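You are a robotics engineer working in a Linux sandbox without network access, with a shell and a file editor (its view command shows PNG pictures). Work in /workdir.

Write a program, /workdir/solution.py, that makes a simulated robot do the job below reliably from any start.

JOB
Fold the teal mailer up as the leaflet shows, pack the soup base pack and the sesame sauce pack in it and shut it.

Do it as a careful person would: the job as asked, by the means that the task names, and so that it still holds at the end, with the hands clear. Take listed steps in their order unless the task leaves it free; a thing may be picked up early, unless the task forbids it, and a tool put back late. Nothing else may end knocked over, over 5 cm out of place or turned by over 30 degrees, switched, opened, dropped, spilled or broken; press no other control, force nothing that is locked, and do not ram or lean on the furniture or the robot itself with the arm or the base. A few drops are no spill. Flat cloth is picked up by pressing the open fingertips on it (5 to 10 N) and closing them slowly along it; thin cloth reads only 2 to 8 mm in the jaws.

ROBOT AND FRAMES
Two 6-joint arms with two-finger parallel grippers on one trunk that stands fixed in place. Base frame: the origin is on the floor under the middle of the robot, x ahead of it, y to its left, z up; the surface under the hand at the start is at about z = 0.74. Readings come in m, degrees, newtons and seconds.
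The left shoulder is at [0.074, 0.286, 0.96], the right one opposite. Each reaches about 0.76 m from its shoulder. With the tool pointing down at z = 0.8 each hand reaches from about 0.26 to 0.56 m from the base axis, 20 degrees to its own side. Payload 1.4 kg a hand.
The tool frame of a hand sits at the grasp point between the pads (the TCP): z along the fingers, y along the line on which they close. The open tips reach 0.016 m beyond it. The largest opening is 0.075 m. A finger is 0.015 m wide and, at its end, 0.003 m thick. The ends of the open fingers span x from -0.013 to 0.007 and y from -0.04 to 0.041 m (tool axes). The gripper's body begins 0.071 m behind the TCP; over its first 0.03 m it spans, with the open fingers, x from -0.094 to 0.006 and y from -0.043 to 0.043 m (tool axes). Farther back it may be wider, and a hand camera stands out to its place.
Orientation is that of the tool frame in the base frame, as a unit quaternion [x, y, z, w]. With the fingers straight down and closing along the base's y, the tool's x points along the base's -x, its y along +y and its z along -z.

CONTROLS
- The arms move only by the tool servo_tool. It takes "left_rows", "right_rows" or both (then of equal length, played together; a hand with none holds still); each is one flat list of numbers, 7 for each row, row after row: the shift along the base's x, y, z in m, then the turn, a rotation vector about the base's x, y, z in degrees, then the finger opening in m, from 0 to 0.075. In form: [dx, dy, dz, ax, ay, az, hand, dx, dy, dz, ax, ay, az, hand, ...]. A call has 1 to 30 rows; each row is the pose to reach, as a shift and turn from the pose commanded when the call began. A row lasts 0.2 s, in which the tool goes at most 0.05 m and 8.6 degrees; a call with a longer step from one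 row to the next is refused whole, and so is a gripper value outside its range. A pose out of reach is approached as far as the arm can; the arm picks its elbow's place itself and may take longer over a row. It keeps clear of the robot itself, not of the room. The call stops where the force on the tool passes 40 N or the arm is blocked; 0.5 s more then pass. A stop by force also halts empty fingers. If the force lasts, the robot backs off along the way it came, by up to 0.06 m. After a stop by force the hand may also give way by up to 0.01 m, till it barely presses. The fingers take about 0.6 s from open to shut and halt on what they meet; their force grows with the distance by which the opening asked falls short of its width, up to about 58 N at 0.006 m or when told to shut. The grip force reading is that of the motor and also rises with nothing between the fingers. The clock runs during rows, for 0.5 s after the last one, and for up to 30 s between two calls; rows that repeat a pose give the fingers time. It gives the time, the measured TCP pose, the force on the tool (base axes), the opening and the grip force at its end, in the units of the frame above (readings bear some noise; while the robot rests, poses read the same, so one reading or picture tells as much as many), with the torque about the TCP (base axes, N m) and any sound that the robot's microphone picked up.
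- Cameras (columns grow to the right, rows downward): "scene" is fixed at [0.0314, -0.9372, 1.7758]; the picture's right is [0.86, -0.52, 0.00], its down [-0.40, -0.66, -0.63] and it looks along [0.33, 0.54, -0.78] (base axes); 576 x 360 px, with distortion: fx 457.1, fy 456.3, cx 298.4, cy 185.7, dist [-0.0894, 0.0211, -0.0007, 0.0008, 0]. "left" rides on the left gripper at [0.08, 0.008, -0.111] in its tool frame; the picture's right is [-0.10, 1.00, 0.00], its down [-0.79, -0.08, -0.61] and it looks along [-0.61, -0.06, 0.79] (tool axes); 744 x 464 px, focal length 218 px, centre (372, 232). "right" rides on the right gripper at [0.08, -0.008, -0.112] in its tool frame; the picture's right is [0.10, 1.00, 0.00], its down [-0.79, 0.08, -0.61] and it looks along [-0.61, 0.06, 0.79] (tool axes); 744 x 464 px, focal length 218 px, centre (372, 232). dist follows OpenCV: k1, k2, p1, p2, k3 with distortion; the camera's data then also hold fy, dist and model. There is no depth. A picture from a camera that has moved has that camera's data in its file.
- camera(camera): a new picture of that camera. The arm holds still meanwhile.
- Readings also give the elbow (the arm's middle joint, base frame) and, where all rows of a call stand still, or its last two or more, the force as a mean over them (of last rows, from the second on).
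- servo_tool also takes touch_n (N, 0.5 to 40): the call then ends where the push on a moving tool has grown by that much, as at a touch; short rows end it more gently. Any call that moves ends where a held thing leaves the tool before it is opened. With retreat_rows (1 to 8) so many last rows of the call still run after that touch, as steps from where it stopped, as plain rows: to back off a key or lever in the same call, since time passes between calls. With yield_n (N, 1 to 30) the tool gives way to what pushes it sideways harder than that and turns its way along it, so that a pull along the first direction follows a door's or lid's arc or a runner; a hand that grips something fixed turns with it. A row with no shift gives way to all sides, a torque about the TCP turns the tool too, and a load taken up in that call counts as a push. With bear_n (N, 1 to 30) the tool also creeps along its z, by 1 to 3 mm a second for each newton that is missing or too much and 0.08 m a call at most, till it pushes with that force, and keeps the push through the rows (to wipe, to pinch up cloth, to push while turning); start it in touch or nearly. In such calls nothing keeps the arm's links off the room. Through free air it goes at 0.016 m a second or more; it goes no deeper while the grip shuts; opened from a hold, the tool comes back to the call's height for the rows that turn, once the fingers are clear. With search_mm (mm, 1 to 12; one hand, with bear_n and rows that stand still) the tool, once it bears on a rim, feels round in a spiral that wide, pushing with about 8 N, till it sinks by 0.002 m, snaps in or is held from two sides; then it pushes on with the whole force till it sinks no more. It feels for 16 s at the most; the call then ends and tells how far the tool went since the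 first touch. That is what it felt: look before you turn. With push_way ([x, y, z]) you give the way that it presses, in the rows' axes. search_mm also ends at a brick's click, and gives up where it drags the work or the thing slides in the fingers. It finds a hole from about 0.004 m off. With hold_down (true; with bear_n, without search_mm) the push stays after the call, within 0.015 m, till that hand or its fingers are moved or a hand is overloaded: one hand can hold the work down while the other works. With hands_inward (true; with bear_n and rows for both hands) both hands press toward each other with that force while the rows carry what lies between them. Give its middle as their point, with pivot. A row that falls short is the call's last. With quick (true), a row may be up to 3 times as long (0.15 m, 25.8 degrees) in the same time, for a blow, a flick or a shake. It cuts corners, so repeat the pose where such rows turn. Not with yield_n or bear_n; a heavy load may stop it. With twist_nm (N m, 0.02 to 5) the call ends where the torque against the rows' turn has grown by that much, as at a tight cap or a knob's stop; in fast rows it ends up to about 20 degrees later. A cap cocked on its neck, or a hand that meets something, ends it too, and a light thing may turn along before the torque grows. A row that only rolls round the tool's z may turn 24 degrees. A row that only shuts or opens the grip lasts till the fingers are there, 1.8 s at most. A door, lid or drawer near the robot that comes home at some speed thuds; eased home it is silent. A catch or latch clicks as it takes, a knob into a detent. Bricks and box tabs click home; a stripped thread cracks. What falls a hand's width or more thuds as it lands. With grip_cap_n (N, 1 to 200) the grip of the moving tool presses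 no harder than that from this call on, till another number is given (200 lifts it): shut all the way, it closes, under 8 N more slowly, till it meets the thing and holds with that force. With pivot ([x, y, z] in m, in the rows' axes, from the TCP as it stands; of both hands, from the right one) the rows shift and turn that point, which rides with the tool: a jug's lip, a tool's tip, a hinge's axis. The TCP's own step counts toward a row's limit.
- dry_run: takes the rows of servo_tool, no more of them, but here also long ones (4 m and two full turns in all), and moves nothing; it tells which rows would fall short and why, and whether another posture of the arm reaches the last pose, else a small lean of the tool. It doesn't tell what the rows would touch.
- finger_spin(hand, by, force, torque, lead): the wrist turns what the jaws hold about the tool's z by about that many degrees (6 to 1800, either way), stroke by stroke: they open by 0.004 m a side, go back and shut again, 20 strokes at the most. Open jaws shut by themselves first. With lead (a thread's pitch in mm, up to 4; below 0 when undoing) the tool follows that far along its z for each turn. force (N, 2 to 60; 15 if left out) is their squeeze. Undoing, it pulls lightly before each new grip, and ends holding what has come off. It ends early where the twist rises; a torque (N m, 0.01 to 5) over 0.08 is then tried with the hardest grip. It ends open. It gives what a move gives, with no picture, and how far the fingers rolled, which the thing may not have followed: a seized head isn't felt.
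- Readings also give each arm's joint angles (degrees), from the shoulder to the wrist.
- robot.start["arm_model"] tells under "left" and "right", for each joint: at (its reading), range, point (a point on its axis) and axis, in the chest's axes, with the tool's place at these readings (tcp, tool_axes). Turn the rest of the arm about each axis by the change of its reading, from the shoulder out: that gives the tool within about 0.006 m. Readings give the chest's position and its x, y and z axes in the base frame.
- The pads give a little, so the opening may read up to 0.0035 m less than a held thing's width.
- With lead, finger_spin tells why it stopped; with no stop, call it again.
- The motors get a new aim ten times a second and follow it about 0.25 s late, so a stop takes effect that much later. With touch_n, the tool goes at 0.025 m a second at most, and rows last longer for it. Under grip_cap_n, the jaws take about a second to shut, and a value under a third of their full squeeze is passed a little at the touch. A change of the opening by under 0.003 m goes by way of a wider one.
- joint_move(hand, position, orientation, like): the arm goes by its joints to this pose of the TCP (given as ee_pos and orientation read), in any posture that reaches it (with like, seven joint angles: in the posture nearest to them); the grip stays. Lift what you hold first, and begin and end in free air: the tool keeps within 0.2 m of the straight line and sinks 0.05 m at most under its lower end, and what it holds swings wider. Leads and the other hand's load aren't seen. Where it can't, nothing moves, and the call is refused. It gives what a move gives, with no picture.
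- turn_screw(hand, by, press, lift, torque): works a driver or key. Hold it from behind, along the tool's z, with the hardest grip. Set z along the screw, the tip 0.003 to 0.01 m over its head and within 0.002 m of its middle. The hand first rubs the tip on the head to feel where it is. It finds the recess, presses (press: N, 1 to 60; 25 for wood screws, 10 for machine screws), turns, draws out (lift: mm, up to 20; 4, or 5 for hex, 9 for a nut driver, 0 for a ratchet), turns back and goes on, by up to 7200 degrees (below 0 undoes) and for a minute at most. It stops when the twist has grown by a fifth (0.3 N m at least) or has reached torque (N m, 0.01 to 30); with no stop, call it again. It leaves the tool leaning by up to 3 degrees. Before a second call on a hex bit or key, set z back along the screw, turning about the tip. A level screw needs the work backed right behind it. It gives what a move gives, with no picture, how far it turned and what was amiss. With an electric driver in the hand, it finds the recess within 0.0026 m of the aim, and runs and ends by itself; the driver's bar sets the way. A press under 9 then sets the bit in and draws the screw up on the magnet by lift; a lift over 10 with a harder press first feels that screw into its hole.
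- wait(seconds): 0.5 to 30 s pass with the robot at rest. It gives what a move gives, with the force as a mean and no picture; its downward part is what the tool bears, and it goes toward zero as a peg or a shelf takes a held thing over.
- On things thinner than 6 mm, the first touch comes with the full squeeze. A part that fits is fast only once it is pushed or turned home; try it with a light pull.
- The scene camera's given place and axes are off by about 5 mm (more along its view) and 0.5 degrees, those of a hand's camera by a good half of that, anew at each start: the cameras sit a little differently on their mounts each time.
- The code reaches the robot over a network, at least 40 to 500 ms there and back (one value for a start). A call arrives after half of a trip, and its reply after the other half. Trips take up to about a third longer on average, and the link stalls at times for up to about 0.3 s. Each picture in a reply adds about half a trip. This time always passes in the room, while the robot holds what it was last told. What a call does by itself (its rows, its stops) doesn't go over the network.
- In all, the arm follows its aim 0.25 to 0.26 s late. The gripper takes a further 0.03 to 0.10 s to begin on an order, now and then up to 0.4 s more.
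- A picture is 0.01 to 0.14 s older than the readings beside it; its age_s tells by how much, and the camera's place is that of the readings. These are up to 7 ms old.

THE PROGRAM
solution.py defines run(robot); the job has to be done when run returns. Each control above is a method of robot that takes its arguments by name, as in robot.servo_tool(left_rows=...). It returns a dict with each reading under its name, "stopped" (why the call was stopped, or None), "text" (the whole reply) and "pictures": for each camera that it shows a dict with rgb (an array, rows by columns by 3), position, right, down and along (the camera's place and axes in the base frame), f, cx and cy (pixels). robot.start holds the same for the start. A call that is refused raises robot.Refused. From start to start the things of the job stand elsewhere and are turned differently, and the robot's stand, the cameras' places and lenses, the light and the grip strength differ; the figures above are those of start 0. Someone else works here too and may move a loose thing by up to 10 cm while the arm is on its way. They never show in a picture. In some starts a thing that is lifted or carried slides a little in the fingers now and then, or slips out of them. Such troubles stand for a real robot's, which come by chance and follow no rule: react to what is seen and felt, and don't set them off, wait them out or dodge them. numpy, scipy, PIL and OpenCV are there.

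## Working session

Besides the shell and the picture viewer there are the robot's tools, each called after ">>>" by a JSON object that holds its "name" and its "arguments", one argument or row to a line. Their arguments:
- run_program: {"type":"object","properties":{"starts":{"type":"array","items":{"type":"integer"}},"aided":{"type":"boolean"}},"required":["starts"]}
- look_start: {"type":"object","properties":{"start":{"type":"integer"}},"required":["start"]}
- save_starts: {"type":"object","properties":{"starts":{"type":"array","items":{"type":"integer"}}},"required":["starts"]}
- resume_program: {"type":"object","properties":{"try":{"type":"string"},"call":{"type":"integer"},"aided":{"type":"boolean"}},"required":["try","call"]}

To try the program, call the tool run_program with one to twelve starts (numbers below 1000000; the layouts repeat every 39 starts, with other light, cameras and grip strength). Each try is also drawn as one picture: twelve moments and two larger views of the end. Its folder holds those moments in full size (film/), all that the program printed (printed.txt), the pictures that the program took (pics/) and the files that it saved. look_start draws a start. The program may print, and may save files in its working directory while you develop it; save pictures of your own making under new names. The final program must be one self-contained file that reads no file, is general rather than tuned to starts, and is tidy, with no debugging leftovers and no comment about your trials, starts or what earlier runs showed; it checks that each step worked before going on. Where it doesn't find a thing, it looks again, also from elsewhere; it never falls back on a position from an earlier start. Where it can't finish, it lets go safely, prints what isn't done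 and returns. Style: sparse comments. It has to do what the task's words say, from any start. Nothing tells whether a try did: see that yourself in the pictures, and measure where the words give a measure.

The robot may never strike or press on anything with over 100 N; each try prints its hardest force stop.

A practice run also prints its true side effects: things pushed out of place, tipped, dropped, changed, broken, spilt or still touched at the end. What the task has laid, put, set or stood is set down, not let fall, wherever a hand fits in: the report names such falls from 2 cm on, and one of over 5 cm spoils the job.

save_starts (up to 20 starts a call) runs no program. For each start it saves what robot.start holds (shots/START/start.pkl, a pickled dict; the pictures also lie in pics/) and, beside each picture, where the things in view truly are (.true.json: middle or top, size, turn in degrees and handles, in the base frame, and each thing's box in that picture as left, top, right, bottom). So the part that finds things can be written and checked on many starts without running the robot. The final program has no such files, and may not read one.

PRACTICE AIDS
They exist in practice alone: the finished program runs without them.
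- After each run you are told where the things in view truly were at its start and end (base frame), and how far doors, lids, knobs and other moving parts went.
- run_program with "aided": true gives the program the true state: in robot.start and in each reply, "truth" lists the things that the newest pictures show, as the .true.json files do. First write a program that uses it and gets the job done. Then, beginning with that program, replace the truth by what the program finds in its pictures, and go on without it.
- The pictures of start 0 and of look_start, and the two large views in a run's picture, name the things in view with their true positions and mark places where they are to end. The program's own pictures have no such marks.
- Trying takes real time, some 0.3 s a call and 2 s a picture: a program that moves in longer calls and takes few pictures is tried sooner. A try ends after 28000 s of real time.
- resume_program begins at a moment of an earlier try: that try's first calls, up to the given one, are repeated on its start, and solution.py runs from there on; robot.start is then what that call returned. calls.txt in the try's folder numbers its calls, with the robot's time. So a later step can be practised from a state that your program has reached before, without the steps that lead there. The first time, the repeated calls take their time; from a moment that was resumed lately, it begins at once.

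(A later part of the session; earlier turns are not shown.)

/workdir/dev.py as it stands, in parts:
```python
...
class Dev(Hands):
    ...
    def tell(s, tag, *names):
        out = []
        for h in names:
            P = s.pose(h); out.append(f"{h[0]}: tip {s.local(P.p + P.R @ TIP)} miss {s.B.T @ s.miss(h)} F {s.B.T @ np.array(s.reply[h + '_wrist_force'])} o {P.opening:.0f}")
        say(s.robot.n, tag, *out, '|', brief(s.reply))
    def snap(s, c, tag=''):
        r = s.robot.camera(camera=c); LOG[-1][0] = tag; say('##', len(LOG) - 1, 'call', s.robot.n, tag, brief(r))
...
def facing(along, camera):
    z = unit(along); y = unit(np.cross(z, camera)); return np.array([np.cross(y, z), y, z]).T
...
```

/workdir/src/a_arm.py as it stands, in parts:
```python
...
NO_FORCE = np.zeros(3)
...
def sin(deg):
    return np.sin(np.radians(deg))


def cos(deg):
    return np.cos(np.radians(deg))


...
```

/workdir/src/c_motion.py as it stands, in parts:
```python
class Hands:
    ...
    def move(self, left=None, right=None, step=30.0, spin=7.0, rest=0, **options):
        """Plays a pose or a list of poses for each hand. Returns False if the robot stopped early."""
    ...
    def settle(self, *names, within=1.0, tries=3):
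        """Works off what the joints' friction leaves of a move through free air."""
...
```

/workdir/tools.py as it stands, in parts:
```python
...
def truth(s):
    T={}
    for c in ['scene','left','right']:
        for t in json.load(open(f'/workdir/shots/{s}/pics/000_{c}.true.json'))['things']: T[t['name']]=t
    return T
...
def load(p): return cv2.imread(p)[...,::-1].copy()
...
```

```bash
cd /workdir; ls; cat src/a_arm.py; cat src/c_motion.py
```

```text
cal.pkl
dev.py
devcal.pkl
e4.py
fits.pkl
flat.py
half.npy
kin.py
lib0.py
ll
m3.py
m4.py
m5.py
m6.py
mk.py
mkcal.py
old
pics
runs
shots
show.py
solution.py
src
start0
tools.py
v
"""Folds a roll-end mailer with two arms, packs two packs in it and shuts it.

Lengths are in mm and angles in degrees. The world frame is the base frame lowered to the table top.
The box frame sits under the middle of the box's floor: x to its right side, y toward its lid, z up.
"""
from collections import namedtuple

import cv2
import numpy as np
from scipy.spatial.transform import Rotation

TABLE = np.array([0.0, 0.0, 740.0])
SIDE = {"left": 1, "right": -1}
DOWN = np.diag([-1.0, 1.0, -1.0])
WIDE = 75.0
TIP = np.array([1.5, 0.0, 16.0])
NO_FORCE = np.zeros(3)

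# A pose of the tool, its opening, and the force that the fingertips are to put on what they touch.
Pose = namedtuple("Pose", "p R opening force", defaults=(0.0, NO_FORCE))


class Failed(Exception):
    """A step could not be done."""


def vec(*values):
    return np.array(values, float)


def unit(v):
    v = np.asarray(v, float)
    return v / (np.linalg.norm(v, axis=-1, keepdims=True) + 1e-12)


def sin(deg):
    return np.sin(np.radians(deg))


def cos(deg):
    return np.cos(np.radians(deg))


def heading(v):
    return float(np.degrees(np.arctan2(v[1], v[0])))


def wrap(deg, period=360.0):
    return (deg + period / 2) % period - period / 2


def rot(axis, deg):
    i, j = {"x": (1, 2), "y": (2, 0), "z": (0, 1)}[axis]
    R = np.eye(3)
    R[i, i] = R[j, j] = cos(deg)
    R[j, i] = sin(deg)
    R[i, j] = -R[j, i]
    return R


def turn(rotvec):
    return cv2.Rodrigues(np.radians(np.asarray(rotvec, float)))[0]


def rotvec(R):
    return Rotation.from_matrix(R).as_rotvec(degrees=True)


def blend(a, b, t):
    return Pose(a.p + t * (b.p - a.p), turn(t * rotvec(b.R @ a.R.T)) @ a.R,
                a.opening + t * (b.opening - a.opening), a.force + t * (b.force - a.force))


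class Arm:
    """Kinematics of one arm, and the errors between its readings and its true pose."""

    LIMITS = vec((-148, 173), (-88, 118), (22, 175), (-88, 88), (2, 178), (-118, 118))
    UPPER, FORE, BEND, DROP = 264.0, np.hypot(245, 60), heading((245, 60)), 74.0
    HAND = vec(44, 0, 166.3)
    STIFFNESS = vec(80, 80, 80, 10, 10, 10)
    MASSES = ((1, 1.47, (0, 0, 130)), (2, 0.98, (-54, 0, 122)), (3, 0.47, (6, 0, -57)),
              (4, 0.4, (0, 0, 0)), (5, 0.6, (-10, 0, -70)))
    SAG = vec(0.04, 0.04, 0.16, 0.35, 0.85, 0.85)
    # Spread of the errors: joint zeros, sag, the arm's seat (shift, tilt), the camera's seat (shift, turn).
    SPREAD = np.r_[2, 2, 2, 4, 2, 3, 0.04, 0.08, 0.2, 0.2, 6, 6, 5, 0.5, 0.7, 2, 2, 2, 0.2, 0.2, 0.2]

    def __init__(self, name):
        self.name, self.side = name, SIDE[name]
        self.seat = vec(60, 300 * self.side, 220)
        self.errors = np.zeros(len(self.SPREAD))
        self.mount = vec(80, 7.85 * self.side, -111.6), np.eye(3)

    def chain(self, q):
        s = self.side
        links = ((2, -s, 0, self.seat), (1, 1, 0, (20, 0, 0)), (1, 1, 0, (0, 0, self.UPPER)),
                 (1, 1, 180, (-60, 0, 245)), (0, s, 90, (0, 0, -self.DROP)), (2, s, 0, (0, 0, 0)))
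        p, R, points, axes, frames = np.zeros(3), np.eye(3), [], [], []
        for angle, (axis, sign, zero, offset) in zip(q, links):
            p = p + R @ offset
            R = R @ rot("xyz"[axis], sign * (angle - zero))
            points.append(p)
            axes.append(sign * R[:, axis])
            frames.append(R)
        R = R @ DOWN
        return p + R @ self.HAND, R, np.array(points), np.array(axes), frames

    def solve(self, p, R):
        """Joint angles at which the tool reads as this pose; the arm is stretched out if it is too far."""
        wrist = p - R @ self.HAND - self.seat
        swing = heading(wrist)
        M = rot("z", -swing) @ R @ DOWN
        pitch, roll = heading((M[2, 2], M[0, 2])), heading((M[1, 1], M[1, 0]))
        lean = -np.degrees(np.arcsin(np.clip(M[1, 2], -1, 1)))
        r = np.hypot(*wrist[:2]) - 20 + self.DROP * sin(pitch)
        z = wrist[2] + self.DROP * cos(pitch)
        c = np.clip((r * r + z * z - self.UPPER ** 2 - self.FORE ** 2) / (2 * self.UPPER * self.FORE), -1, 1)
        fold = np.degrees(np.arccos(c))
        shoulder = heading((z, r)) - heading((self.UPPER + self.FORE * c, self.FORE * sin(fold)))
        elbow = fold + self.BEND
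        return vec(-self.side * swing, shoulder, elbow, 180 + pitch - shoulder - elbow,
                   90 + self.side * lean, self.side * roll)

    def slack(self, q):
        return min((q - self.LIMITS[:, 0]).min(), (self.LIMITS[:, 1] - q).min())

    def torques(self, q, force):
        p, R, points, axes, _ = self.chain(q)
        return np.cross(axes, p + R @ TIP - points) @ force / 1000

    def weight(self, q):
        _, _, points, axes, frames = self.chain(q)
        torques = np.zeros(6)
        for k, mass, centre in self.MASSES:
            arm = (points[k] + frames[k] @ centre - points)[:k + 1]
            torques[:k + 1] -= 0.00981 * mass * (axes[:k + 1, 0] * arm[:, 1] - axes[:k + 1, 1] * arm[:, 0])
        return torques

    def tool(self, q, force=NO_FORCE, errors=None):
        """True pose of the tool at these joint readings."""
        e = self.errors if errors is None else errors
        load = self.weight(q) - (self.torques(q, force) if force.any() else 0)
        p, R = self.chain(q + e[:6] + (self.SAG + np.r_[0, e[6:10], 0]) * load)[:2]
        tilt = turn((e[13], e[14], 0))
        return self.seat + e[10:13] + tilt @ (p - self.seat), tilt @ R

    def camera(self, q, force=NO_FORCE, errors=None):
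        e = self.errors if errors is None else errors
        p, R = self.tool(q, force, e)
        return p + R @ (self.mount[0] + e[15:18]), R @ turn(e[18:21]) @ self.mount[1]

    def joints(self, pose):
        """Joint readings at which the tool truly has this pose."""
        p, R = pose.p, pose.R
        for _ in range(3):
            q = self.solve(p, R)
            (read_p, read_R), (true_p, true_R) = self.chain(q)[:2], self.tool(q, pose.force)
            p, R = pose.p + read_p - true_p, pose.R @ true_R.T @ read_R
        return self.solve(p, R)

    def aim(self, pose):
        """Joint command that brings the soft arm to this pose while it pushes with the pose's force."""
        q = self.joints(pose)
        return q + np.degrees(self.torques(q, pose.force) / self.STIFFNESS)


class Hands:
    """Moves both hands through true world poses."""

    def __init__(self, robot):
        self.robot, self.reply, self.sounds = robot, robot.start, []
        self.arms = {name: Arm(name) for name in SIDE}
        self.sent, self.goal, self.trim = {}, {}, {}
        for name in SIDE:
            self.forget(name, min(WIDE, self.opening(name)))

    def read(self, name):
        return (1000 * np.array(self.reply[name + "_ee_pos"]) - TABLE,
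                Rotation.from_quat(self.reply[name + "_orientation"]).as_matrix())

    def angles(self, name):
        return np.delete(np.array(self.reply[name + "_joint angles"], float), 2)

    def opening(self, name):
        return 1000 * self.reply[name + "_opening"]

    def pose(self, name):
        force = self.goal[name].force
        return Pose(*self.arms[name].tool(self.angles(name), force), self.opening(name), force)

    def forget(self, name, opening):
        """Takes the pose that the hand has as the commanded one."""
        self.sent[name] = self.read(name)
        self.goal[name] = Pose(*self.arms[name].tool(self.angles(name)), opening)
        self.trim[name] = np.zeros(3)

    def plan(self, paths, step, spin):
        """Splits the hands' paths, waypoint by waypoint, into an equal number of short steps."""
        plans = {name: [self.goal[name]] for name in paths}
        for k in range(max(map(len, paths.values()))):
            legs = {name: (plans[name][-1], path[min(k, len(path) - 1)]) for name, path in paths.items()}
            count = int(np.ceil(max(max(np.linalg.norm(b.p - a.p) / step, np.linalg.norm(rotvec(b.R @ a.R.T)) / spin,
                                        np.linalg.norm(b.force - a.force) / 2, 1) for a, b in legs.values())))
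            for name, (a, b) in legs.items():
                plans[name] += [blend(a, b, (i + 1) / count) for i in range(count)]
        return {name: plan[1:] for name, plan in plans.items()}

    def move(self, left=None, right=None, step=30.0, spin=7.0, rest=0, **options):
        """Plays a pose or a list of poses for each hand. Returns False if the robot stopped early."""
        paths = {name: [path] if isinstance(path, Pose) else path
                 for name, path in (("left", left), ("right", right)) if path is not None}
        rows = {}
        for name, plan in self.plan(paths, step, spin).items():
            arm, rows[name] = self.arms[name], []
            for pose in plan + plan[-1:] * rest:
                q = arm.aim(pose._replace(p=pose.p + self.trim[name]))
                if arm.slack(q) < 0:
                    raise Failed(f"the {name} hand cannot reach {np.round(pose.p)} {np.round(q)}")
                rows[name].append((*arm.chain(q)[:2], pose))
        while any(rows.values()):
            batch = {name: todo[:30] for name, todo in rows.items()}
            rows = {name: todo[30:] for name, todo in rows.items()}
            if not self.send(batch, options):
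                return False
        return True

    def send(self, batch, options):
        flat = {}
        for name, rows in batch.items():
            p0, R0 = self.sent[name]
            flat[name + "_rows"] = [float(x) for p, R, pose in rows for x in
                                    (*(p - p0) / 1000, *rotvec(R @ R0.T), np.clip(pose.opening, 0, WIDE) / 1000)]
        self.reply = self.robot.servo_tool(**flat, **options)
        stopped = bool(self.reply["stopped"]) or "out of reach" in self.reply["text"]
        for name, rows in batch.items():
            self.sent[name], self.goal[name] = rows[-1][:2], rows[-1][2]
            if stopped:
                self.forget(name, self.goal[name].opening)
        return not stopped

    def miss(self, name):
        pose, goal = self.pose(name), self.goal[name]
        return pose.p + pose.R @ TIP - goal.p - goal.R @ TIP

    def settle(self, *names, within=1.0, tries=3):
        """Works off what the joints' friction leaves of a move through free air."""
        for _ in range(tries):
            off = [name for name in names if np.linalg.norm(self.miss(name)) > within]
            if not off:
                break
            for name in off:
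                self.trim[name] = np.clip(self.trim[name] - 0.9 * self.miss(name), -6, 6)
            self.move(**{name: self.goal[name] for name in off})
```

```bash
cd /workdir; cat dev.py; cat mk.py; cat e4.py; cat ll; cat show.py; cat tools.py
```

```text
import base64, pickle, traceback, zlib
np.set_printoptions(suppress=True, precision=1, linewidth=200)
LOG, CALLS = [], []
def say(*a): print(*a, file=open('log.txt', 'a'))
def brief(r):
    out = []
    for t in r.get('truth') or []:
        n = ''.join(w[0] for w in t['name'].split()[2:])
        if 'now' in t and abs(t['now']) > 0.6: out.append(f"{n}={t['now']:.0f}")
        if t['name'] == 'teal mailer': out.append(f" box={[int(round(1000*x)) for x in t['centre']]},{t['yaw']:.0f},{t['tilt']}".replace(', ', ','))
    return ' '.join(sorted(out))
class Spy:
    def __init__(s, robot): s.r = robot; s.start = robot.start; s.Refused = robot.Refused; s.last = robot.start; s.n = STATE.get('n', 0)
    def __getattr__(s, name):
        def call(**kw):
            r = getattr(s.r, name)(**kw); s.n += 1
            if name == 'camera': LOG.append(['', kw['camera'], r, s.last, s.n])
            elif name != 'dry_run':
                s.last = r
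                extra = [l for l in r['text'].split('\n') if not l.startswith(('time', 'left_', 'right_', 'chest', 'left joints', 'right joints'))]
                if extra: say('  !!', s.n, extra)
            return r
        return call
class Dev(Hands):
    def send(s, batch, options):
        ok = Hands.send(s, batch, options)
        CALLS.append((s.robot.n, dict(s.sent), {k: tuple(v) for k, v in s.goal.items()}, {k: v for k, v in s.reply.items() if k not in ('text', 'pictures')}))
        return ok
    def tell(s, tag, *names):
        out = []
        for h in names:
            P = s.pose(h); out.append(f"{h[0]}: tip {s.local(P.p + P.R @ TIP)} miss {s.B.T @ s.miss(h)} F {s.B.T @ np.array(s.reply[h + '_wrist_force'])} o {P.opening:.0f}")
        say(s.robot.n, tag, *out, '|', brief(s.reply))
    def snap(s, c, tag=''):
        r = s.robot.camera(camera=c); LOG[-1][0] = tag; say('##', len(LOG) - 1, 'call', s.robot.n, tag, brief(r))
    def place(s, box): s.C = vec(*box[:2], 0); s.B = rot('z', box[2])
    def retruth(s):
        T = {t['name']: t for t in s.reply['truth']}; m = T['teal mailer']; A = [(0, 0)]; Bb = [m['centre'][:2]]
        for n, xy in (('back wall', (0, 51.5)), ('front wall', (0, -51.5)), ('left outer wall', (-88.5, 0)), ('right outer wall', (88.5, 0))):
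            if 'teal mailer ' + n in T: A.append(xy); Bb.append(T['teal mailer ' + n]['pivot'][:2])
        a = np.array(A) @ [1, 1j]; c = np.array(Bb) @ [1000, 1000j]
        z = ((c - c.mean()) * np.conj(a - a.mean())).sum() + 3300 * np.exp(1j * np.radians(m['yaw'])); z /= abs(z); o = c.mean() - z * a.mean()
        s.place((o.real, o.imag, np.degrees(np.angle(z)))); say('box', s.C, round(np.degrees(np.angle(z)), 1))
    def local(s, p): return s.B.T @ (p - s.C)
    def at(s, tip, R, o=0.0, f=0, force=NO_FORCE):
        R = s.B @ R
        return Pose(s.C + s.B @ vec(*tip) - R @ (TIP + vec(0, f * (o / 2 + 1.5), 0)), R, o, s.B @ vec(*force))
def facing(along, camera):
    z = unit(along); y = unit(np.cross(z, camera)); return np.array([np.cross(y, z), y, z]).T
def run(robot):
    robot = Spy(robot)
    try:
        if 'left_ee_pos' not in robot.start: robot.start = robot.wait(seconds=0.5)
        b = Dev(robot)
        for h in SIDE: b.arms[h].errors, b.arms[h].mount = STATE[h]; b.forget(h, min(WIDE, b.opening(h)))
        b.place(STATE['box'])
        if 'sent' in STATE: b.sent = STATE['sent']; b.goal = {k: Pose(*v) for k, v in STATE['goal'].items()}
        main(b)
    except Exception: say(traceback.format_exc()[-600:])
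    finally: pickle.dump(LOG, open('log.pkl', 'wb')); pickle.dump(CALLS, open('calls.pkl', 'wb'))
import sys,pickle,base64,glob
exp,s=sys.argv[1],int(sys.argv[2])
st=pickle.load(open('devcal.pkl','rb'))[s]
if len(sys.argv)>3:
    n=int(sys.argv[4]); C=[c for c in pickle.load(open(glob.glob(f'runs/{int(sys.argv[3]):03d}_*')[0]+'/calls.pkl','rb')) if c[0]<=n][-1]
    st.update(n=n,sent=C[1],goal=C[2])
src=''.join(open(f).read() for f in ('src/a_arm.py','src/c_motion.py','dev.py',exp))
open('solution.py','w').write(src+f"\nSTATE = pickle.loads(base64.b64decode({base64.b64encode(pickle.dumps(st))!r}))\n")
def main(b):
    at=b.at; b.snap('right'); b.reply=b.robot.wait(seconds=0.5)
    b.retruth()
    RR=facing((0,sin(5),-cos(5)),(1,0,0))
    A=lambda y,z,*f,o=20: at((45,y,z),RR,o,-1,f or NO_FORCE)
    b.move(right=[A(-114,7)]); b.settle('right'); b.tell('hover','right')
    for y,f in ((-114,(0,0,-1)),(-114,(0,0,-3)),(-111,(0,1,-3)),(-111,(0,2.5,-3)),(-111,(0,4,-3)),(-111,(0,5.5,-3)),(-111,(0,5,0))):
        b.move(right=A(y,0,*f),step=3); b.tell(f'push {f}','right')
    for a in (15,30,45,60):
        b.move(right=A(-53-58.5*cos(a),0+58.5*sin(a),0,4*cos(a)+sin(a),-4*sin(a)+cos(a)),step=3,rest=1); b.tell(f'up {a}','right')
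    b.snap('right','60')
    if 'fw' not in brief(b.reply): return
    A=lambda y,z,*f,o=20: at((45,y,z),RR,o,0,f or NO_FORCE)
    b.move(right=[A(-100,70,o=20),A(-125,70,o=0)]); b.tell('out','right')
    b.robot.wait(seconds=10); b.snap('right','rel+10')
    b.move(right=[A(-125,55,o=0),A(-125,10,o=0)])
    for t,y,z in ((35,-54,25),(45,-35,30),(45,-22,25),(45,-12,13),(45,-8,7)):
        RR=facing((0,sin(t),-cos(t)),(1,0,0))
        b.move(right=[A(-120,12,o=0),A(-85,15,o=0)]*(t==35)+[A(-60,28,o=0),A(y,z,o=0)],step=6,rest=2); b.tell('fold','right')
        if z in (25,7): b.snap('right')
        b.move(right=[A(-60,30,o=0),A(-100,30,o=0)],step=10); b.tell('out','right')
    for k in range(3): b.reply=b.robot.wait(seconds=10); b.tell('wait','right')
    b.snap('right')
#!/bin/sh
cd /workdir; cat $(ls -d runs/* | tail -1)/log.txt | sed 's/  */ /g; s/\[ /[/g'; [ $# -gt 0 ] && python3 show.py - "$@"; true
import sys,glob
from tools import *
d=sorted(glob.glob('runs/*'))[-1] if len(sys.argv)<2 or sys.argv[1]=='-' else glob.glob(f'runs/{int(sys.argv[1]):03d}_*')[0]
L=pickle.load(open(d+'/log.pkl','rb'))
idx=[int(a) for a in sys.argv[2:]] or range(len(L))
ims=[]
for i in idx:
    t,c,r=L[i][:3]; im=r['pictures'][c]['rgb']
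    if c!='scene': im=im[::-1,::-1][104:,84:660]
    ims.append(lab(im,f'{i} {c} {t}'))
save('a',grid(ims,3 if len(ims)>4 else 2))
import pickle, json, numpy as np, cv2
def start(s): return pickle.load(open(f'/workdir/shots/{s}/start.pkl','rb'))
def truth(s):
    T={}
    for c in ['scene','left','right']:
        for t in json.load(open(f'/workdir/shots/{s}/pics/000_{c}.true.json'))['things']: T[t['name']]=t
    return T
def save(n,im): cv2.imwrite('/workdir/v/'+n+'.png', im[...,::-1] if im.ndim==3 else im)
def load(p): return cv2.imread(p)[...,::-1].copy()
def grid(ims,n):
    h=max(i.shape[0] for i in ims); w=max(i.shape[1] for i in ims)
    rows=(len(ims)+n-1)//n
    G=np.zeros((rows*h,n*w,3),np.uint8)
    for k,i in enumerate(ims):
        if i.ndim==2: i=np.dstack([i]*3)
        G[k//n*h:k//n*h+i.shape[0],k%n*w:k%n*w+i.shape[1]]=i
    return G
def lab(im,t):
    im=np.ascontiguousarray(im); cv2.putText(im,str(t),(4,16),0,0.55,(255,255,0),1,cv2.LINE_AA); return im
def rays(c, uv):
    uv=np.asarray(uv,float).reshape(-1,1,2)
    K=np.array([[c['f'],0,c['cx']],[0,c.get('fy',c['f']),c['cy']],[0,0,1]])
    n=cv2.undistortPoints(uv,K,np.array(c.get('dist',np.zeros(5)),float)).reshape(-1,2)
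    return n[:,:1]*np.array(c['right'])+n[:,1:]*np.array(c['down'])+np.array(c['along'])
def hit(c,uv,z):
    d=rays(c,uv); return np.array(c['position'])+d*((z-c['position'][2])/d[:,2:])
def tri(obs):
    A=0;b=0
    for c,uv in obs:
        d=rays(c,uv)[0]; d/=np.linalg.norm(d); M=np.eye(3)-np.outer(d,d); A=A+M; b=b+M@c['position']
    return np.linalg.solve(A,b)
def proj(c,P):
    Q=(np.asarray(P)-c['position'])@np.array([c['right'],c['down'],c['along']]).T
    x,y=Q[...,0]/Q[...,2],Q[...,1]/Q[...,2]
    if 'dist' in c:
        k1,k2,p1,p2,k3=c['dist']; r=x*x+y*y; g=1+k1*r+k2*r*r+k3*r**3
        x,y=x*g+2*p1*x*y+p2*(r+2*x*x),y*g+p1*(r+2*y*y)+2*p2*x*y
    return np.stack([x*c['f']+c['cx'],y*c.get('fy',c['f'])+c['cy']],-1)
```

View /workdir/start0/pics/000_scene.png

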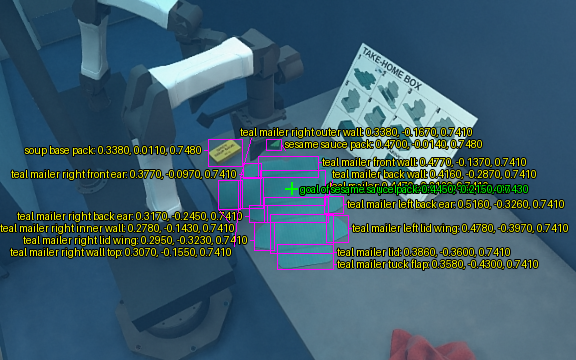

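```bash
cd /workdir; python3 -c "
from tools import *
T=truth(38)
for k,v in T.items(): print({a:b for a,b in v.items() if a not in ('box',)})
"; ls runs old; cat runs/010_start38/calls.txt | cut -c1-100 | head -12; python3 -c "
import pickle
d=pickle.load(open('/workdir/devcal.pkl','rb'))
for k in d: print(k,d[k]['box'])"
```

```text
{'name': 'teal mailer', 'centre': [0.376, -0.141, 0.741], 'size': [0.176, 0.103, 0.003], 'yaw': -92.0, 'tilt': 0, 'foot_top_z': [0.74, 0.743]}
{'name': 'soup base pack', 'centre': [0.367, 0.159, 0.748], 'size': [0.09, 0.052, 0.017], 'yaw': 19.0, 'tilt': 0, 'foot_top_z': [0.74, 0.757]}
{'name': 'teal mailer inside', 'top': [0.38, -0.141, 0.743], 'size': [0.132, 0.076], 'yaw': -92.0}
{'name': 'sesame sauce pack', 'centre': [0.517, 0.159, 0.748], 'size': [0.09, 0.052, 0.017], 'yaw': 48.0, 'tilt': 0, 'foot_top_z': [0.74, 0.757]}
{'name': 'teal mailer right front ear', 'centre': [0.292, -0.245, 0.741], 'handles': [[0.295, -0.262, 0.741]], 'moves': 'turns', 'axis': [-1.0, 0.04, 0.0], 'pivot': [0.291, -0.222, 0.741], 'now': -0.0, 'shut_open': [90.0, 0.0]}
{'name': 'teal mailer right outer wall', 'centre': [0.371, -0.259, 0.741], 'moves': 'turns', 'axis': [-1.0, 0.04, 0.0], 'pivot': [0.372, -0.229, 0.741], 'now': -0.0, 'shut_open': [90.0, 0.0]}
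{'name': 'teal mailer front wall', 'centre': [0.295, -0.137, 0.741], 'moves': 'turns', 'axis': [0.04, 1.0, 0.0], 'pivot': [0.324, -0.139, 0.741], 'now': 0.0, 'shut_open': [90.0, 0.0]}
{'name': 'teal mailer right wall top', 'centre': [0.37, -0.291, 0.741], 'moves': 'turns', 'axis': [-1.0, 0.04, 0.0], 'pivot': [0.37, -0.288, 0.741], 'now': -0.0, 'shut_open': [90.0, 0.0]}
{'name': 'teal mailer right inner wall', 'centre': [0.368, -0.323, 0.741], 'handles': [[0.367, -0.345, 0.741]], 'moves': 'turns', 'axis': [-1.0, 0.04, 0.0], 'pivot': [0.369, -0.295, 0.741], 'now': -0.0, 'shut_open': [90.0, 0.0]}
{'name': 'teal mailer right back ear', 'centre': [0.451, -0.251, 0.741], 'handles': [[0.446, -0.268, 0.741]], 'moves': 'turns', 'axis': [-1.0, 0.04, 0.0], 'pivot': [0.454, -0.229, 0.741], 'now': 0.0, 'shut_open': [90.0, 0.0]}
{'name': 'teal mailer back wall', 'centre': [0.457, -0.144, 0.741], 'moves': 'turns', 'axis': [-0.04, -1.0, 0.0], 'pivot': [0.427, -0.143, 0.741], 'now': -0.0, 'shut_open': [90.0, 0.0]}
{'name': 'teal mailer left front ear', 'centre': [0.301, -0.03, 0.741], 'handles': [[0.305, -0.013, 0.741]], 'moves': 'turns', 'axis': [1.0, -0.04, 0.0], 'pivot': [0.297, -0.052, 0.741], 'now': -0.0, 'shut_open': [90.0, 0.0]}
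{'name': 'teal mailer left outer wall', 'centre': [0.381, -0.023, 0.741], 'moves': 'turns', 'axis': [1.0, -0.04, 0.0], 'pivot': [0.379, -0.052, 0.741], 'now': -0.0, 'shut_open': [90.0, 0.0]}
{'name': 'teal mailer right lid wing', 'centre': [0.532, -0.246, 0.741], 'handles': [[0.542, -0.266, 0.741]], 'moves': 'turns', 'axis': [-1.0, 0.04, 0.0], 'pivot': [0.531, -0.224, 0.741], 'now': 0.0, 'shut_open': [90.0, 0.0]}
{'name': 'teal mailer left back ear', 'centre': [0.46, -0.036, 0.741], 'handles': [[0.456, -0.019, 0.741]], 'moves': 'turns', 'axis': [1.0, -0.04, 0.0], 'pivot': [0.461, -0.059, 0.741], 'now': 0.0, 'shut_open': [90.0, 0.0]}
{'name': 'teal mailer lid', 'centre': [0.536, -0.147, 0.741], 'moves': 'turns', 'axis': [-0.04, -1.0, 0.0], 'pivot': [0.486, -0.145, 0.741], 'now': -0.0, 'shut_open': [90.0, 0.0]}
old:
e1.py
e2.py
e3.py
geo.py
m1.py
m2.py
m3.py
m4.py
m7.py

runs:
003_start38
004_start38
005_start38
006_start22
006_start38
006_start7
007_start38
008_start38
009_start38
010_start38
011_start38
1 2.8 s servo_tool
2 2.9 s camera
3 5.8 s servo_tool
4 7.2 s servo_tool
5 10.4 s servo_tool
6 16.4 s servo_tool
7 17.5 s servo_tool
8 18.3 s servo_tool
9 18.4 s camera
10 21.0 s servo_tool
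11 23.0 s servo_tool
12 25.0 s servo_tool
38 [ 376.01193405 -140.99008501  -91.79158403]
7 [ 382.0265191  -153.99500062  -61.39772904]
22 [ 382.98321469 -142.9878341  -101.60908109]
```

```bash
cd /workdir; ls old; cat old/e3.py 2>/dev/null | head -60; ls v; ls runs/010_start38 runs/010_start38/film
```

```text
e1.py
e2.py
e3.py
geo.py
m1.py
m2.py
m3.py
m4.py
m7.py
def main(b):
    t=[t for t in b.r.start['truth'] if t['name']=='teal mailer'][0]
    C=np.array([*t['centre'][:2],0.74])
    rng=np.random.default_rng(int(C[0]*1e4))
    home={'left':([0.3,0.3,0.95],DOWN),'right':([0.28,-0.5,0.95],DOWN)}
    b.go(**home); b.cam('scene')
    for h in ('right','left'):
        n=0
        while n<26:
            tip=C+[rng.uniform(-0.1,0.12),rng.uniform(-0.1,0.1)+0.06*SIDE[h],rng.uniform(0.05,0.14)]
            az=np.degrees(np.arctan2(tip[1]-0.3*SIDE[h],tip[0]-0.06))
            R=rot('z',az)@rot('y',-rng.uniform(-20,45))@rot('x',rng.uniform(-35,35))@rot('z',rng.uniform(-100,100))@DOWN
            g=at(tip,R,rng.choice([0,0.075]))
            cam=g[0]+R@[0.08,0,-0.111]; d=C-cam
            if margin(h,g[0],R)<5 or d@(R@[-0.61,0,0.79])/np.linalg.norm(d)<0.8 or cam[2]<0.85: continue
            try: b.go(**{h:g},hold=2)
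            except Exception as e: continue
            b.cam(h); n+=1
        b.go(**{h:(None,rot('z',az)@rot('y',-25)@DOWN)})
        b.go(**{h:home[h]})
a.png
b.png
runs/010_start38:
calls.pkl
calls.txt
film
film.png
log.pkl
log.txt
pics
printed.txt
solution.py

runs/010_start38/film:
00_0s.png
01_6s.png
02_23s.png
03_29s.png
04_41s.png
05_47s.png
06_58s.png
07_64s.png
08_71s.png
09_85s.png
10_106s.png
11_106s.png
```

```bash
cd /workdir; for r in 007 008 009; do echo == $r; sed -n '/^def main/,/^STATE/p' runs/${r}_start38/solution.py | grep -v ^STATE; done; cut -c1-170 runs/009_start38/log.txt | sed 's/  */ /g; s/\[ /[/g' | head -40
```

```text
== 007
def main(b):
    at=b.at
    RL=facing((0.45,0.35,-0.82),(-1,-0.8,0))
    RR=facing((-sin(40),0,-cos(40)),(0,-1,0))
    b.move(right=at((225,-25,50),RR,30,-1))
    b.move(left=[at((-40,0,60),RL),at((-40,0,8),RL)],right=at((220,-25,7),RR,30,-1)); b.settle('left','right'); b.tell('hover','left','right')
    for f in (1,4,8):
        b.move(left=at((-40,0,5),RL,force=(0,0,-f)),rest=2); b.tell('press','left')
    b.move(right=at((218,-25,1),RR,30,-1,(0,0,-1.5)),rest=2); b.tell('down','right')
    b.snap('right','down')
    b.move(right=at((211,-25,1),RR,30,-1,(-2,0,-1.5)),step=3,rest=2); b.tell('slide','right')
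    b.move(right=at((211,-25,1),RR,30,-1,(-5,0,-1.5)),step=3,rest=2); b.tell('push','right')
    b.snap('right','pushed')
    b.move(right=[at((211,-25,1),RR,30,-1,(-3,0,0)),at((210,-25,12),RR,30,-1,(-2,0,0.3))],step=3,rest=2); b.tell('up','right')
    b.snap('right','up')
    b.move(right=at((185,-25,10),RR,30,-1),step=4,rest=2); b.tell('under','right')
    b.snap('right','under')
    b.move(right=at((175,-25,30),RR,75,-1),step=4,rest=2); b.tell('under','right')
    b.snap('right','lift')
    b.move(right=at((235,-25,30),RR,75,-1),step=10,rest=2); b.tell('out','right')
    b.snap('right','rel')
    b.robot.wait(seconds=10)
    b.snap('right','rel+10')

== 008
def main(b):
    at=b.at
    RL=facing((0.45,0.35,-0.82),(-1,-0.8,0))
    b.move(right=at((225,-25,50),facing((0,0,-1),(0,-1,0)),30,-1))
    b.move(left=[at((-40,0,60),RL),at((-40,0,8),RL),at((-40,0,5),RL,force=(0,0,-10))])
    for k,(t,o) in enumerate(((8,75),(20,40),(55,20),(68,20))):
        RR=facing((-sin(t),0,-cos(t)),(0,-1,0))
        A=lambda x,z,*f: at((x,-25,z),RR,o,-1,f or NO_FORCE)
        b.move(right=[A(225,40),A(220,7)]); b.settle('right')
        if k==0: b.snap('right')
        b.move(right=[A(217,1,0,0,-1.5),A(211,1,-2,0,-2),A(211,1,-6,0,-2)],step=3,rest=2); b.tell(f'push {t}','right')
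        for z in (1,3,6,12):
            b.move(right=A(211,z,-5,0,0),step=2,rest=1); b.tell(f'up {z}','right')
        b.snap('right',f'{t}')
        b.move(right=A(235,20)); b.tell('out','right')

== 009
def main(b):
    at=b.at
    RL=facing((0.5,0.2,-0.82),(-1,-0.3,0))
    RR=facing((0,sin(15),-cos(15)),(1,0,0))
    b.move(right=at((50,-120,50),RR,30,-1))
    b.move(left=[at((-70,30,60),RL),at((-70,30,8),RL),at((-70,30,5),RL,force=(0,0,-10))])
    A=lambda y,z,*f,o=20: at((45,y,z),RR,o,-1,f or NO_FORCE)
    b.move(right=[A(-118,7)]); b.settle('right'); b.snap('right')
    b.move(right=[A(-116,1,0,0,-1.5),A(-111,1,0,2,-2),A(-111,1,0,5,-2),A(-111,1,0,5,0)],step=3,rest=2); b.tell(f'push','right')
    for a in (15,30,45,60):
        b.move(right=A(-53-58.5*cos(a),1+58.5*sin(a),0,4*cos(a)+sin(a),-4*sin(a)+cos(a)),step=3,rest=1); b.tell(f'up {a}','right')
    b.snap('right','60')
    A=lambda y,z,*f,o=20: at((45,y,z),RR,o,0,f or NO_FORCE)
    b.move(right=A(-115,55,o=20)); b.tell('out','right')
    b.robot.wait(seconds=10); b.snap('right','rel+10')
    b.move(right=[A(-125,55,o=0),A(-125,10,o=0)])
    for t,y,z in ((35,-54,25),(45,-35,30),(45,-22,25),(45,-12,13),(45,-8,7)):
        RR=facing((0,sin(t),-cos(t)),(1,0,0))
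        b.move(right=[A(-120,12,o=0),A(-85,15,o=0),A(-60,28,o=0),A(y,z,o=0)],step=6,rest=2); b.tell('fold','right')
        if z in (25,7): b.snap('right')
        b.move(right=[A(-60,30,o=0),A(-120,30,o=0)],step=10); b.tell('out','right')
    for k in range(3): b.reply=b.robot.wait(seconds=10); b.tell('wait','right')
    b.snap('right')

## 0 call 6 box=[376,-141,741],-92,0
7 push r: tip [43.9 -129.2 -3.1] miss [-1.1 -7.1 -1.1] F [0.2 -8.9 4.2] o 21 | box=[376,-141,741],-92,0
8 up 15 r: tip [31.4 -101.5 20.2] miss [-13.6 19.1 7.1] F [-0.8 -0.7 -0.9] o 20 | box=[376,-141,741],-92,0
9 up 30 r: tip [33.7 -96.3 33.5] miss [-11.3 18.5 6.3] F [-0.6 -0.1 -0.6] o 20 | box=[376,-141,741],-92,0
10 up 45 r: tip [37.3 -89.3 42.1] miss [-7.7 16.2 2.7] F [0.3 0.3 -1.8] o 20 | box=[376,-141,741],-92,0
11 up 60 r: tip [38.2 -82.8 49.6] miss [-6.8 10.6 0.9] F [-0.7 -0.5 -0.8] o 20 | box=[376,-141,741],-92,0
## 1 call 12 60 box=[376,-141,741],-92,0
13 out r: tip [44.1 -114.3 55.4] miss [-0.9 0.7 0.4] F [-1.1 2.2 -0.6] o 20 | box=[376,-141,741],-92,0
## 2 call 15 rel+10 box=[376,-141,741],-92,0
 !! 17 ["right hand out of reach, approached as far as the arm can: row 3 (row 3: the arm would meet the robot's body; short by 0.001 m and 5.0 degrees)"]
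17 fold r: tip [42.6 -121.3 12.1] miss [-0. 0. 0.] F [1.4 0.5 0.5] o 0 | box=[376,-141,741],-92,0
## 3 call 18 box=[376,-141,741],-92,0
19 out r: tip [45.1 -119.6 29.4] miss [0.1 0.4 -0.6] F [-1.8 0.4 -1.7] o 0 | box=[376,-141,741],-92,0
 !! 20 ["right hand out of reach, approached as far as the arm can: row 1 (row 1: the arm would meet the robot's body; short by 0.006 m and 3.0 degrees)"]
20 fold r: tip [45.1 -119.6 29.4] miss [-0. -0. 0.] F [-1.1 0.4 -0.4] o 0 | box=[376,-141,741],-92,0
 !! 21 ["right hand out of reach, approached as far as the arm can: row 10 (row 10: the arm would meet the robot's body; short by 0.009 m and 0.0 degrees)"]
21 out r: tip [44.4 -85.2 30. ] miss [0. 0. 0.] F [0.7 0.2 1.3] o 0 | box=[376,-141,741],-92,0
 !! 22 ["right hand out of reach, approached as far as the arm can: row 1 (row 1: the arm would meet the robot's body; short by 0.005 m and 0.0 degrees)"]
22 fold r: tip [44.7 -85.4 29.9] miss [0. -0. 0.] F [0.1 0.6 0.7] o 0 | box=[376,-141,741],-92,0
## 4 call 23 box=[376,-141,741],-92,0
 !! 24 ["right hand out of reach, approached as far as the arm can: row 7 (row 7: the arm would meet the robot's body; short by 0.008 m and 0.0 degrees)"]
24 out r: tip [45.2 -87. 31.1] miss [0. 0. 0.] F [-0.2 1.4 -2.2] o 0 | box=[376,-141,741],-92,0
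 !! 25 ["right hand out of reach, approached as far as the arm can: row 1 (row 1: the arm would meet the robot's body; short by 0.005 m and 0.0 degrees)"]
25 fold r: tip [45.4 -87.2 30.8] miss [-0. -0. 0.] F [0.8 1.3 -0.9] o 0 | box=[376,-141,741],-92,0
 !! 26 ["right hand out of reach, approached as far as the arm can: row 7 (row 7: the arm would meet the robot's body; short by 0.007 m and 0.0 degrees)"]
26 out r: tip [44.7 -85.3 29.7] miss [-0. -0. 0.] F [-0.5 1.3 -0.8] o 0 | box=[376,-141,741],-92,0
 !! 27 ["right hand out of reach, approached as far as the arm can: row 1 (row 1: the arm would meet the robot's body; short by 0.006 m and 0.0 degrees)"]
27 fold r: tip [44.7 -85.3 29.7] miss [-0. -0. 0.] F [0.5 0. -1. ] o 0 | box=[376,-141,741],-92,0
## 5 call 28 box=[376,-141,741],-92,0
 !! 29 ["right hand out of reach, approached as far as the arm can: row 7 (row 7: the arm would meet the robot's body; short by 0.011 m and 0.0 degrees)"]
29 out r: tip [45.1 -84.9 29.5] miss [-0. -0. 0.] F [-0. 0.5 -0.1] o 0 | box=[376,-141,741],-92,0
30 wait r: tip [44.9 -85.1 29.6] miss [-0.2 -0.1 0.1] F [-0.8 0.8 -1.1] o 0 | box=[376,-141,741],-92,0
31 wait r: tip [44.9 -85.1 29.6] miss [-0.2 -0.1 0.1] F [-0.6 0.4 -0.6] o 0 | box=[376,-141,741],-92,0
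32 wait r: tip [45.6 -85.5 29.4] miss [0.4 -0.5 -0.1] F [-0.3 0.4 -0.4] o 0 | box=[376,-141,741],-92,0
## 6 call 33 box=[376,-141,741],-92,0
```

```bash
cd /workdir; cat > e4.py <<'E'
def main(b):
    at=b.at
    RL=facing((0.45,0.35,-0.82),(-1,-0.8,0))
    b.move(right=at((225,-25,50),facing((0,0,-1),(0,-1,0)),30,-1))
    b.move(left=[at((-40,0,60),RL),at((-40,0,8),RL),at((-40,0,5),RL,force=(0,0,-10))])
    t=20;o=20
    RR=facing((-sin(t),0,-cos(t)),(0,-1,0))
    A=lambda x,z,*f: at((x,-25,z),RR,o,-1,f or NO_FORCE)
    b.move(right=[A(225,40),A(220,7)]); b.settle('right')
    b.snap('right')
    b.move(right=[A(217,1,0,0,-1.5),A(211,1,-2,0,-2),A(211,1,-6,0,-2)],step=3,rest=2); b.tell(f'push {t}','right')
    for z in (1,3,6,12):
        b.move(right=A(211,z,-5,0,0),step=2,rest=1); b.tell(f'up {z}','right')
    for a in (20,30,40,50,60):
        b.move(right=A(152+59*cos(a),1+59*sin(a),-4*cos(a)-sin(a),0,-4*sin(a)+cos(a)),step=3,rest=1); b.tell(f'arc {a}','right')
    b.snap('right','arc')
    b.move(right=A(235,55)); b.tell('out','right')
    b.reply=b.robot.wait(seconds=10); b.tell('wait','right')
    b.snap('right','rel')
E
python3 mk.py e4.py 38
```

```text
(no output)
```

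>>> {"name": "run_program", "arguments": {
  "starts": [38],
  "aided": true
}}

```text
start 38: the program ran to its end; ended at 38 s after 19 calls; force stops 0; side effects: kit box is still touched; picture: runs/012_start38/film.png
truly, at the start (base frame, m): teal mailer middle [0.376, -0.141, 0.741], turned -92.0 degrees; soup base pack middle [0.367, 0.159, 0.748], turned 19.0 degrees; teal mailer inside top [0.38, -0.141, 0.743], turned -92.0 degrees; sesame sauce pack middle [0.517, 0.159, 0.748], turned 48.0 degrees; teal mailer right front ear middle [0.292, -0.245, 0.741], turned to -0.0 degrees (shut 90.0, open 0.0); teal mailer right outer wall middle [0.371, -0.259, 0.741], turned to -0.0 degrees (shut 90.0, open 0.0); teal mailer front wall middle [0.295, -0.137, 0.741], turned to 0.0 degrees (shut 90.0, open 0.0); teal mailer right wall top middle [0.37, -0.291, 0.741], turned to -0.0 degrees (shut 90.0, open 0.0); teal mailer right inner wall middle [0.368, -0.323, 0.741], turned to -0.0 degrees (shut 90.0, open 0.0); teal mailer right back ear middle [0.451, -0.251, 0.741], turned to 0.0 degrees (shut 90.0, open 0.0); teal mailer back wall middle [0.457, -0.144, 0.741], turned to -0.0 degrees (shut 90.0, open 0.0); teal mailer left front ear middle [0.301, -0.03, 0.741], turned to -0.0 degrees (shut 90.0, open 0.0); teal mailer left outer wall middle [0.381, -0.023, 0.741], turned to -0.0 degrees (shut 90.0, open 0.0); teal mailer right lid wing middle [0.532, -0.246, 0.741], turned to 0.0 degrees (shut 90.0, open 0.0); teal mailer left back ear middle [0.46, -0.036, 0.741], turned to 0.0 degrees (shut 90.0, open 0.0); teal mailer lid middle [0.536, -0.147, 0.741], turned to -0.0 degrees (shut 90.0, open 0.0)
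truly, at the end (base frame, m): teal mailer middle [0.376, -0.14, 0.741], turned -92.0 degrees; soup base pack middle [0.367, 0.159, 0.748], turned 19.0 degrees; teal mailer inside top [0.38, -0.141, 0.743], turned -92.0 degrees; sesame sauce pack middle [0.517, 0.159, 0.748], turned 48.0 degrees; teal mailer left outer wall middle [0.381, -0.023, 0.741], turned to 0.0 degrees (shut 90.0, open 0.0); teal mailer right inner wall middle [0.368, -0.323, 0.743], turned to 0.8 degrees (shut 90.0, open 0.0); teal mailer front wall middle [0.295, -0.137, 0.742], turned to 0.0 degrees (shut 90.0, open 0.0); teal mailer left front ear middle [0.301, -0.03, 0.742], turned to 0.0 degrees (shut 90.0, open 0.0); teal mailer left wall top middle [0.382, 0.01, 0.742], turned to -0.0 degrees (shut 90.0, open 0.0); teal mailer back wall middle [0.457, -0.144, 0.741], turned to 0.0 degrees (shut 90.0, open 0.0); teal mailer left back ear middle [0.46, -0.036, 0.742], turned to 0.0 degrees (shut 90.0, open 0.0); teal mailer right wall top middle [0.37, -0.291, 0.742], turned to 0.7 degrees (shut 90.0, open 0.0); teal mailer right outer wall middle [0.371, -0.258, 0.742], turned to 0.3 degrees (shut 90.0, open 0.0); teal mailer left inner wall middle [0.383, 0.042, 0.742], turned to -0.0 degrees (shut 90.0, open 0.0); teal mailer right front ear middle [0.292, -0.244, 0.742], turned to 0.0 degrees (shut 90.0, open 0.0); teal mailer right back ear middle [0.451, -0.251, 0.742], turned to -0.0 degrees (shut 90.0, open 0.0)
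truly, parts that move: teal mailer right front ear turns from 90 (shut) to 0 (open) degrees: -0 at the start, -0 to -0 on the way, 0 at the end; teal mailer right outer wall turns from 90 (shut) to 0 (open) degrees: -0 at the start, -0 to 2.1 on the way, 0.3 at the end; teal mailer front wall turns from 90 (shut) to 0 (open) degrees: 0 at the start, 0 to 0 on the way, 0 at the end; teal mailer right wall top turns from 90 (shut) to 0 (open) degrees: -0 at the start, -0 to 1.3 on the way, 0.7 at the end; teal mailer right inner wall turns from 90 (shut) to 0 (open) degrees: -0 at the start, -0 to 1.1 on the way, 0.8 at the end; teal mailer right back ear turns from 90 (shut) to 0 (open) degrees: 0 at the start, 0 to 0 on the way, -0 at the end; teal mailer back wall turns from 90 (shut) to 0 (open) degrees: -0 at the start, -0 to -0 on the way, 0 at the end; teal mailer left front ear turns from 90 (shut) to 0 (open) degrees: -0 at the start, -0 to -0 on the way, 0 at the end
```

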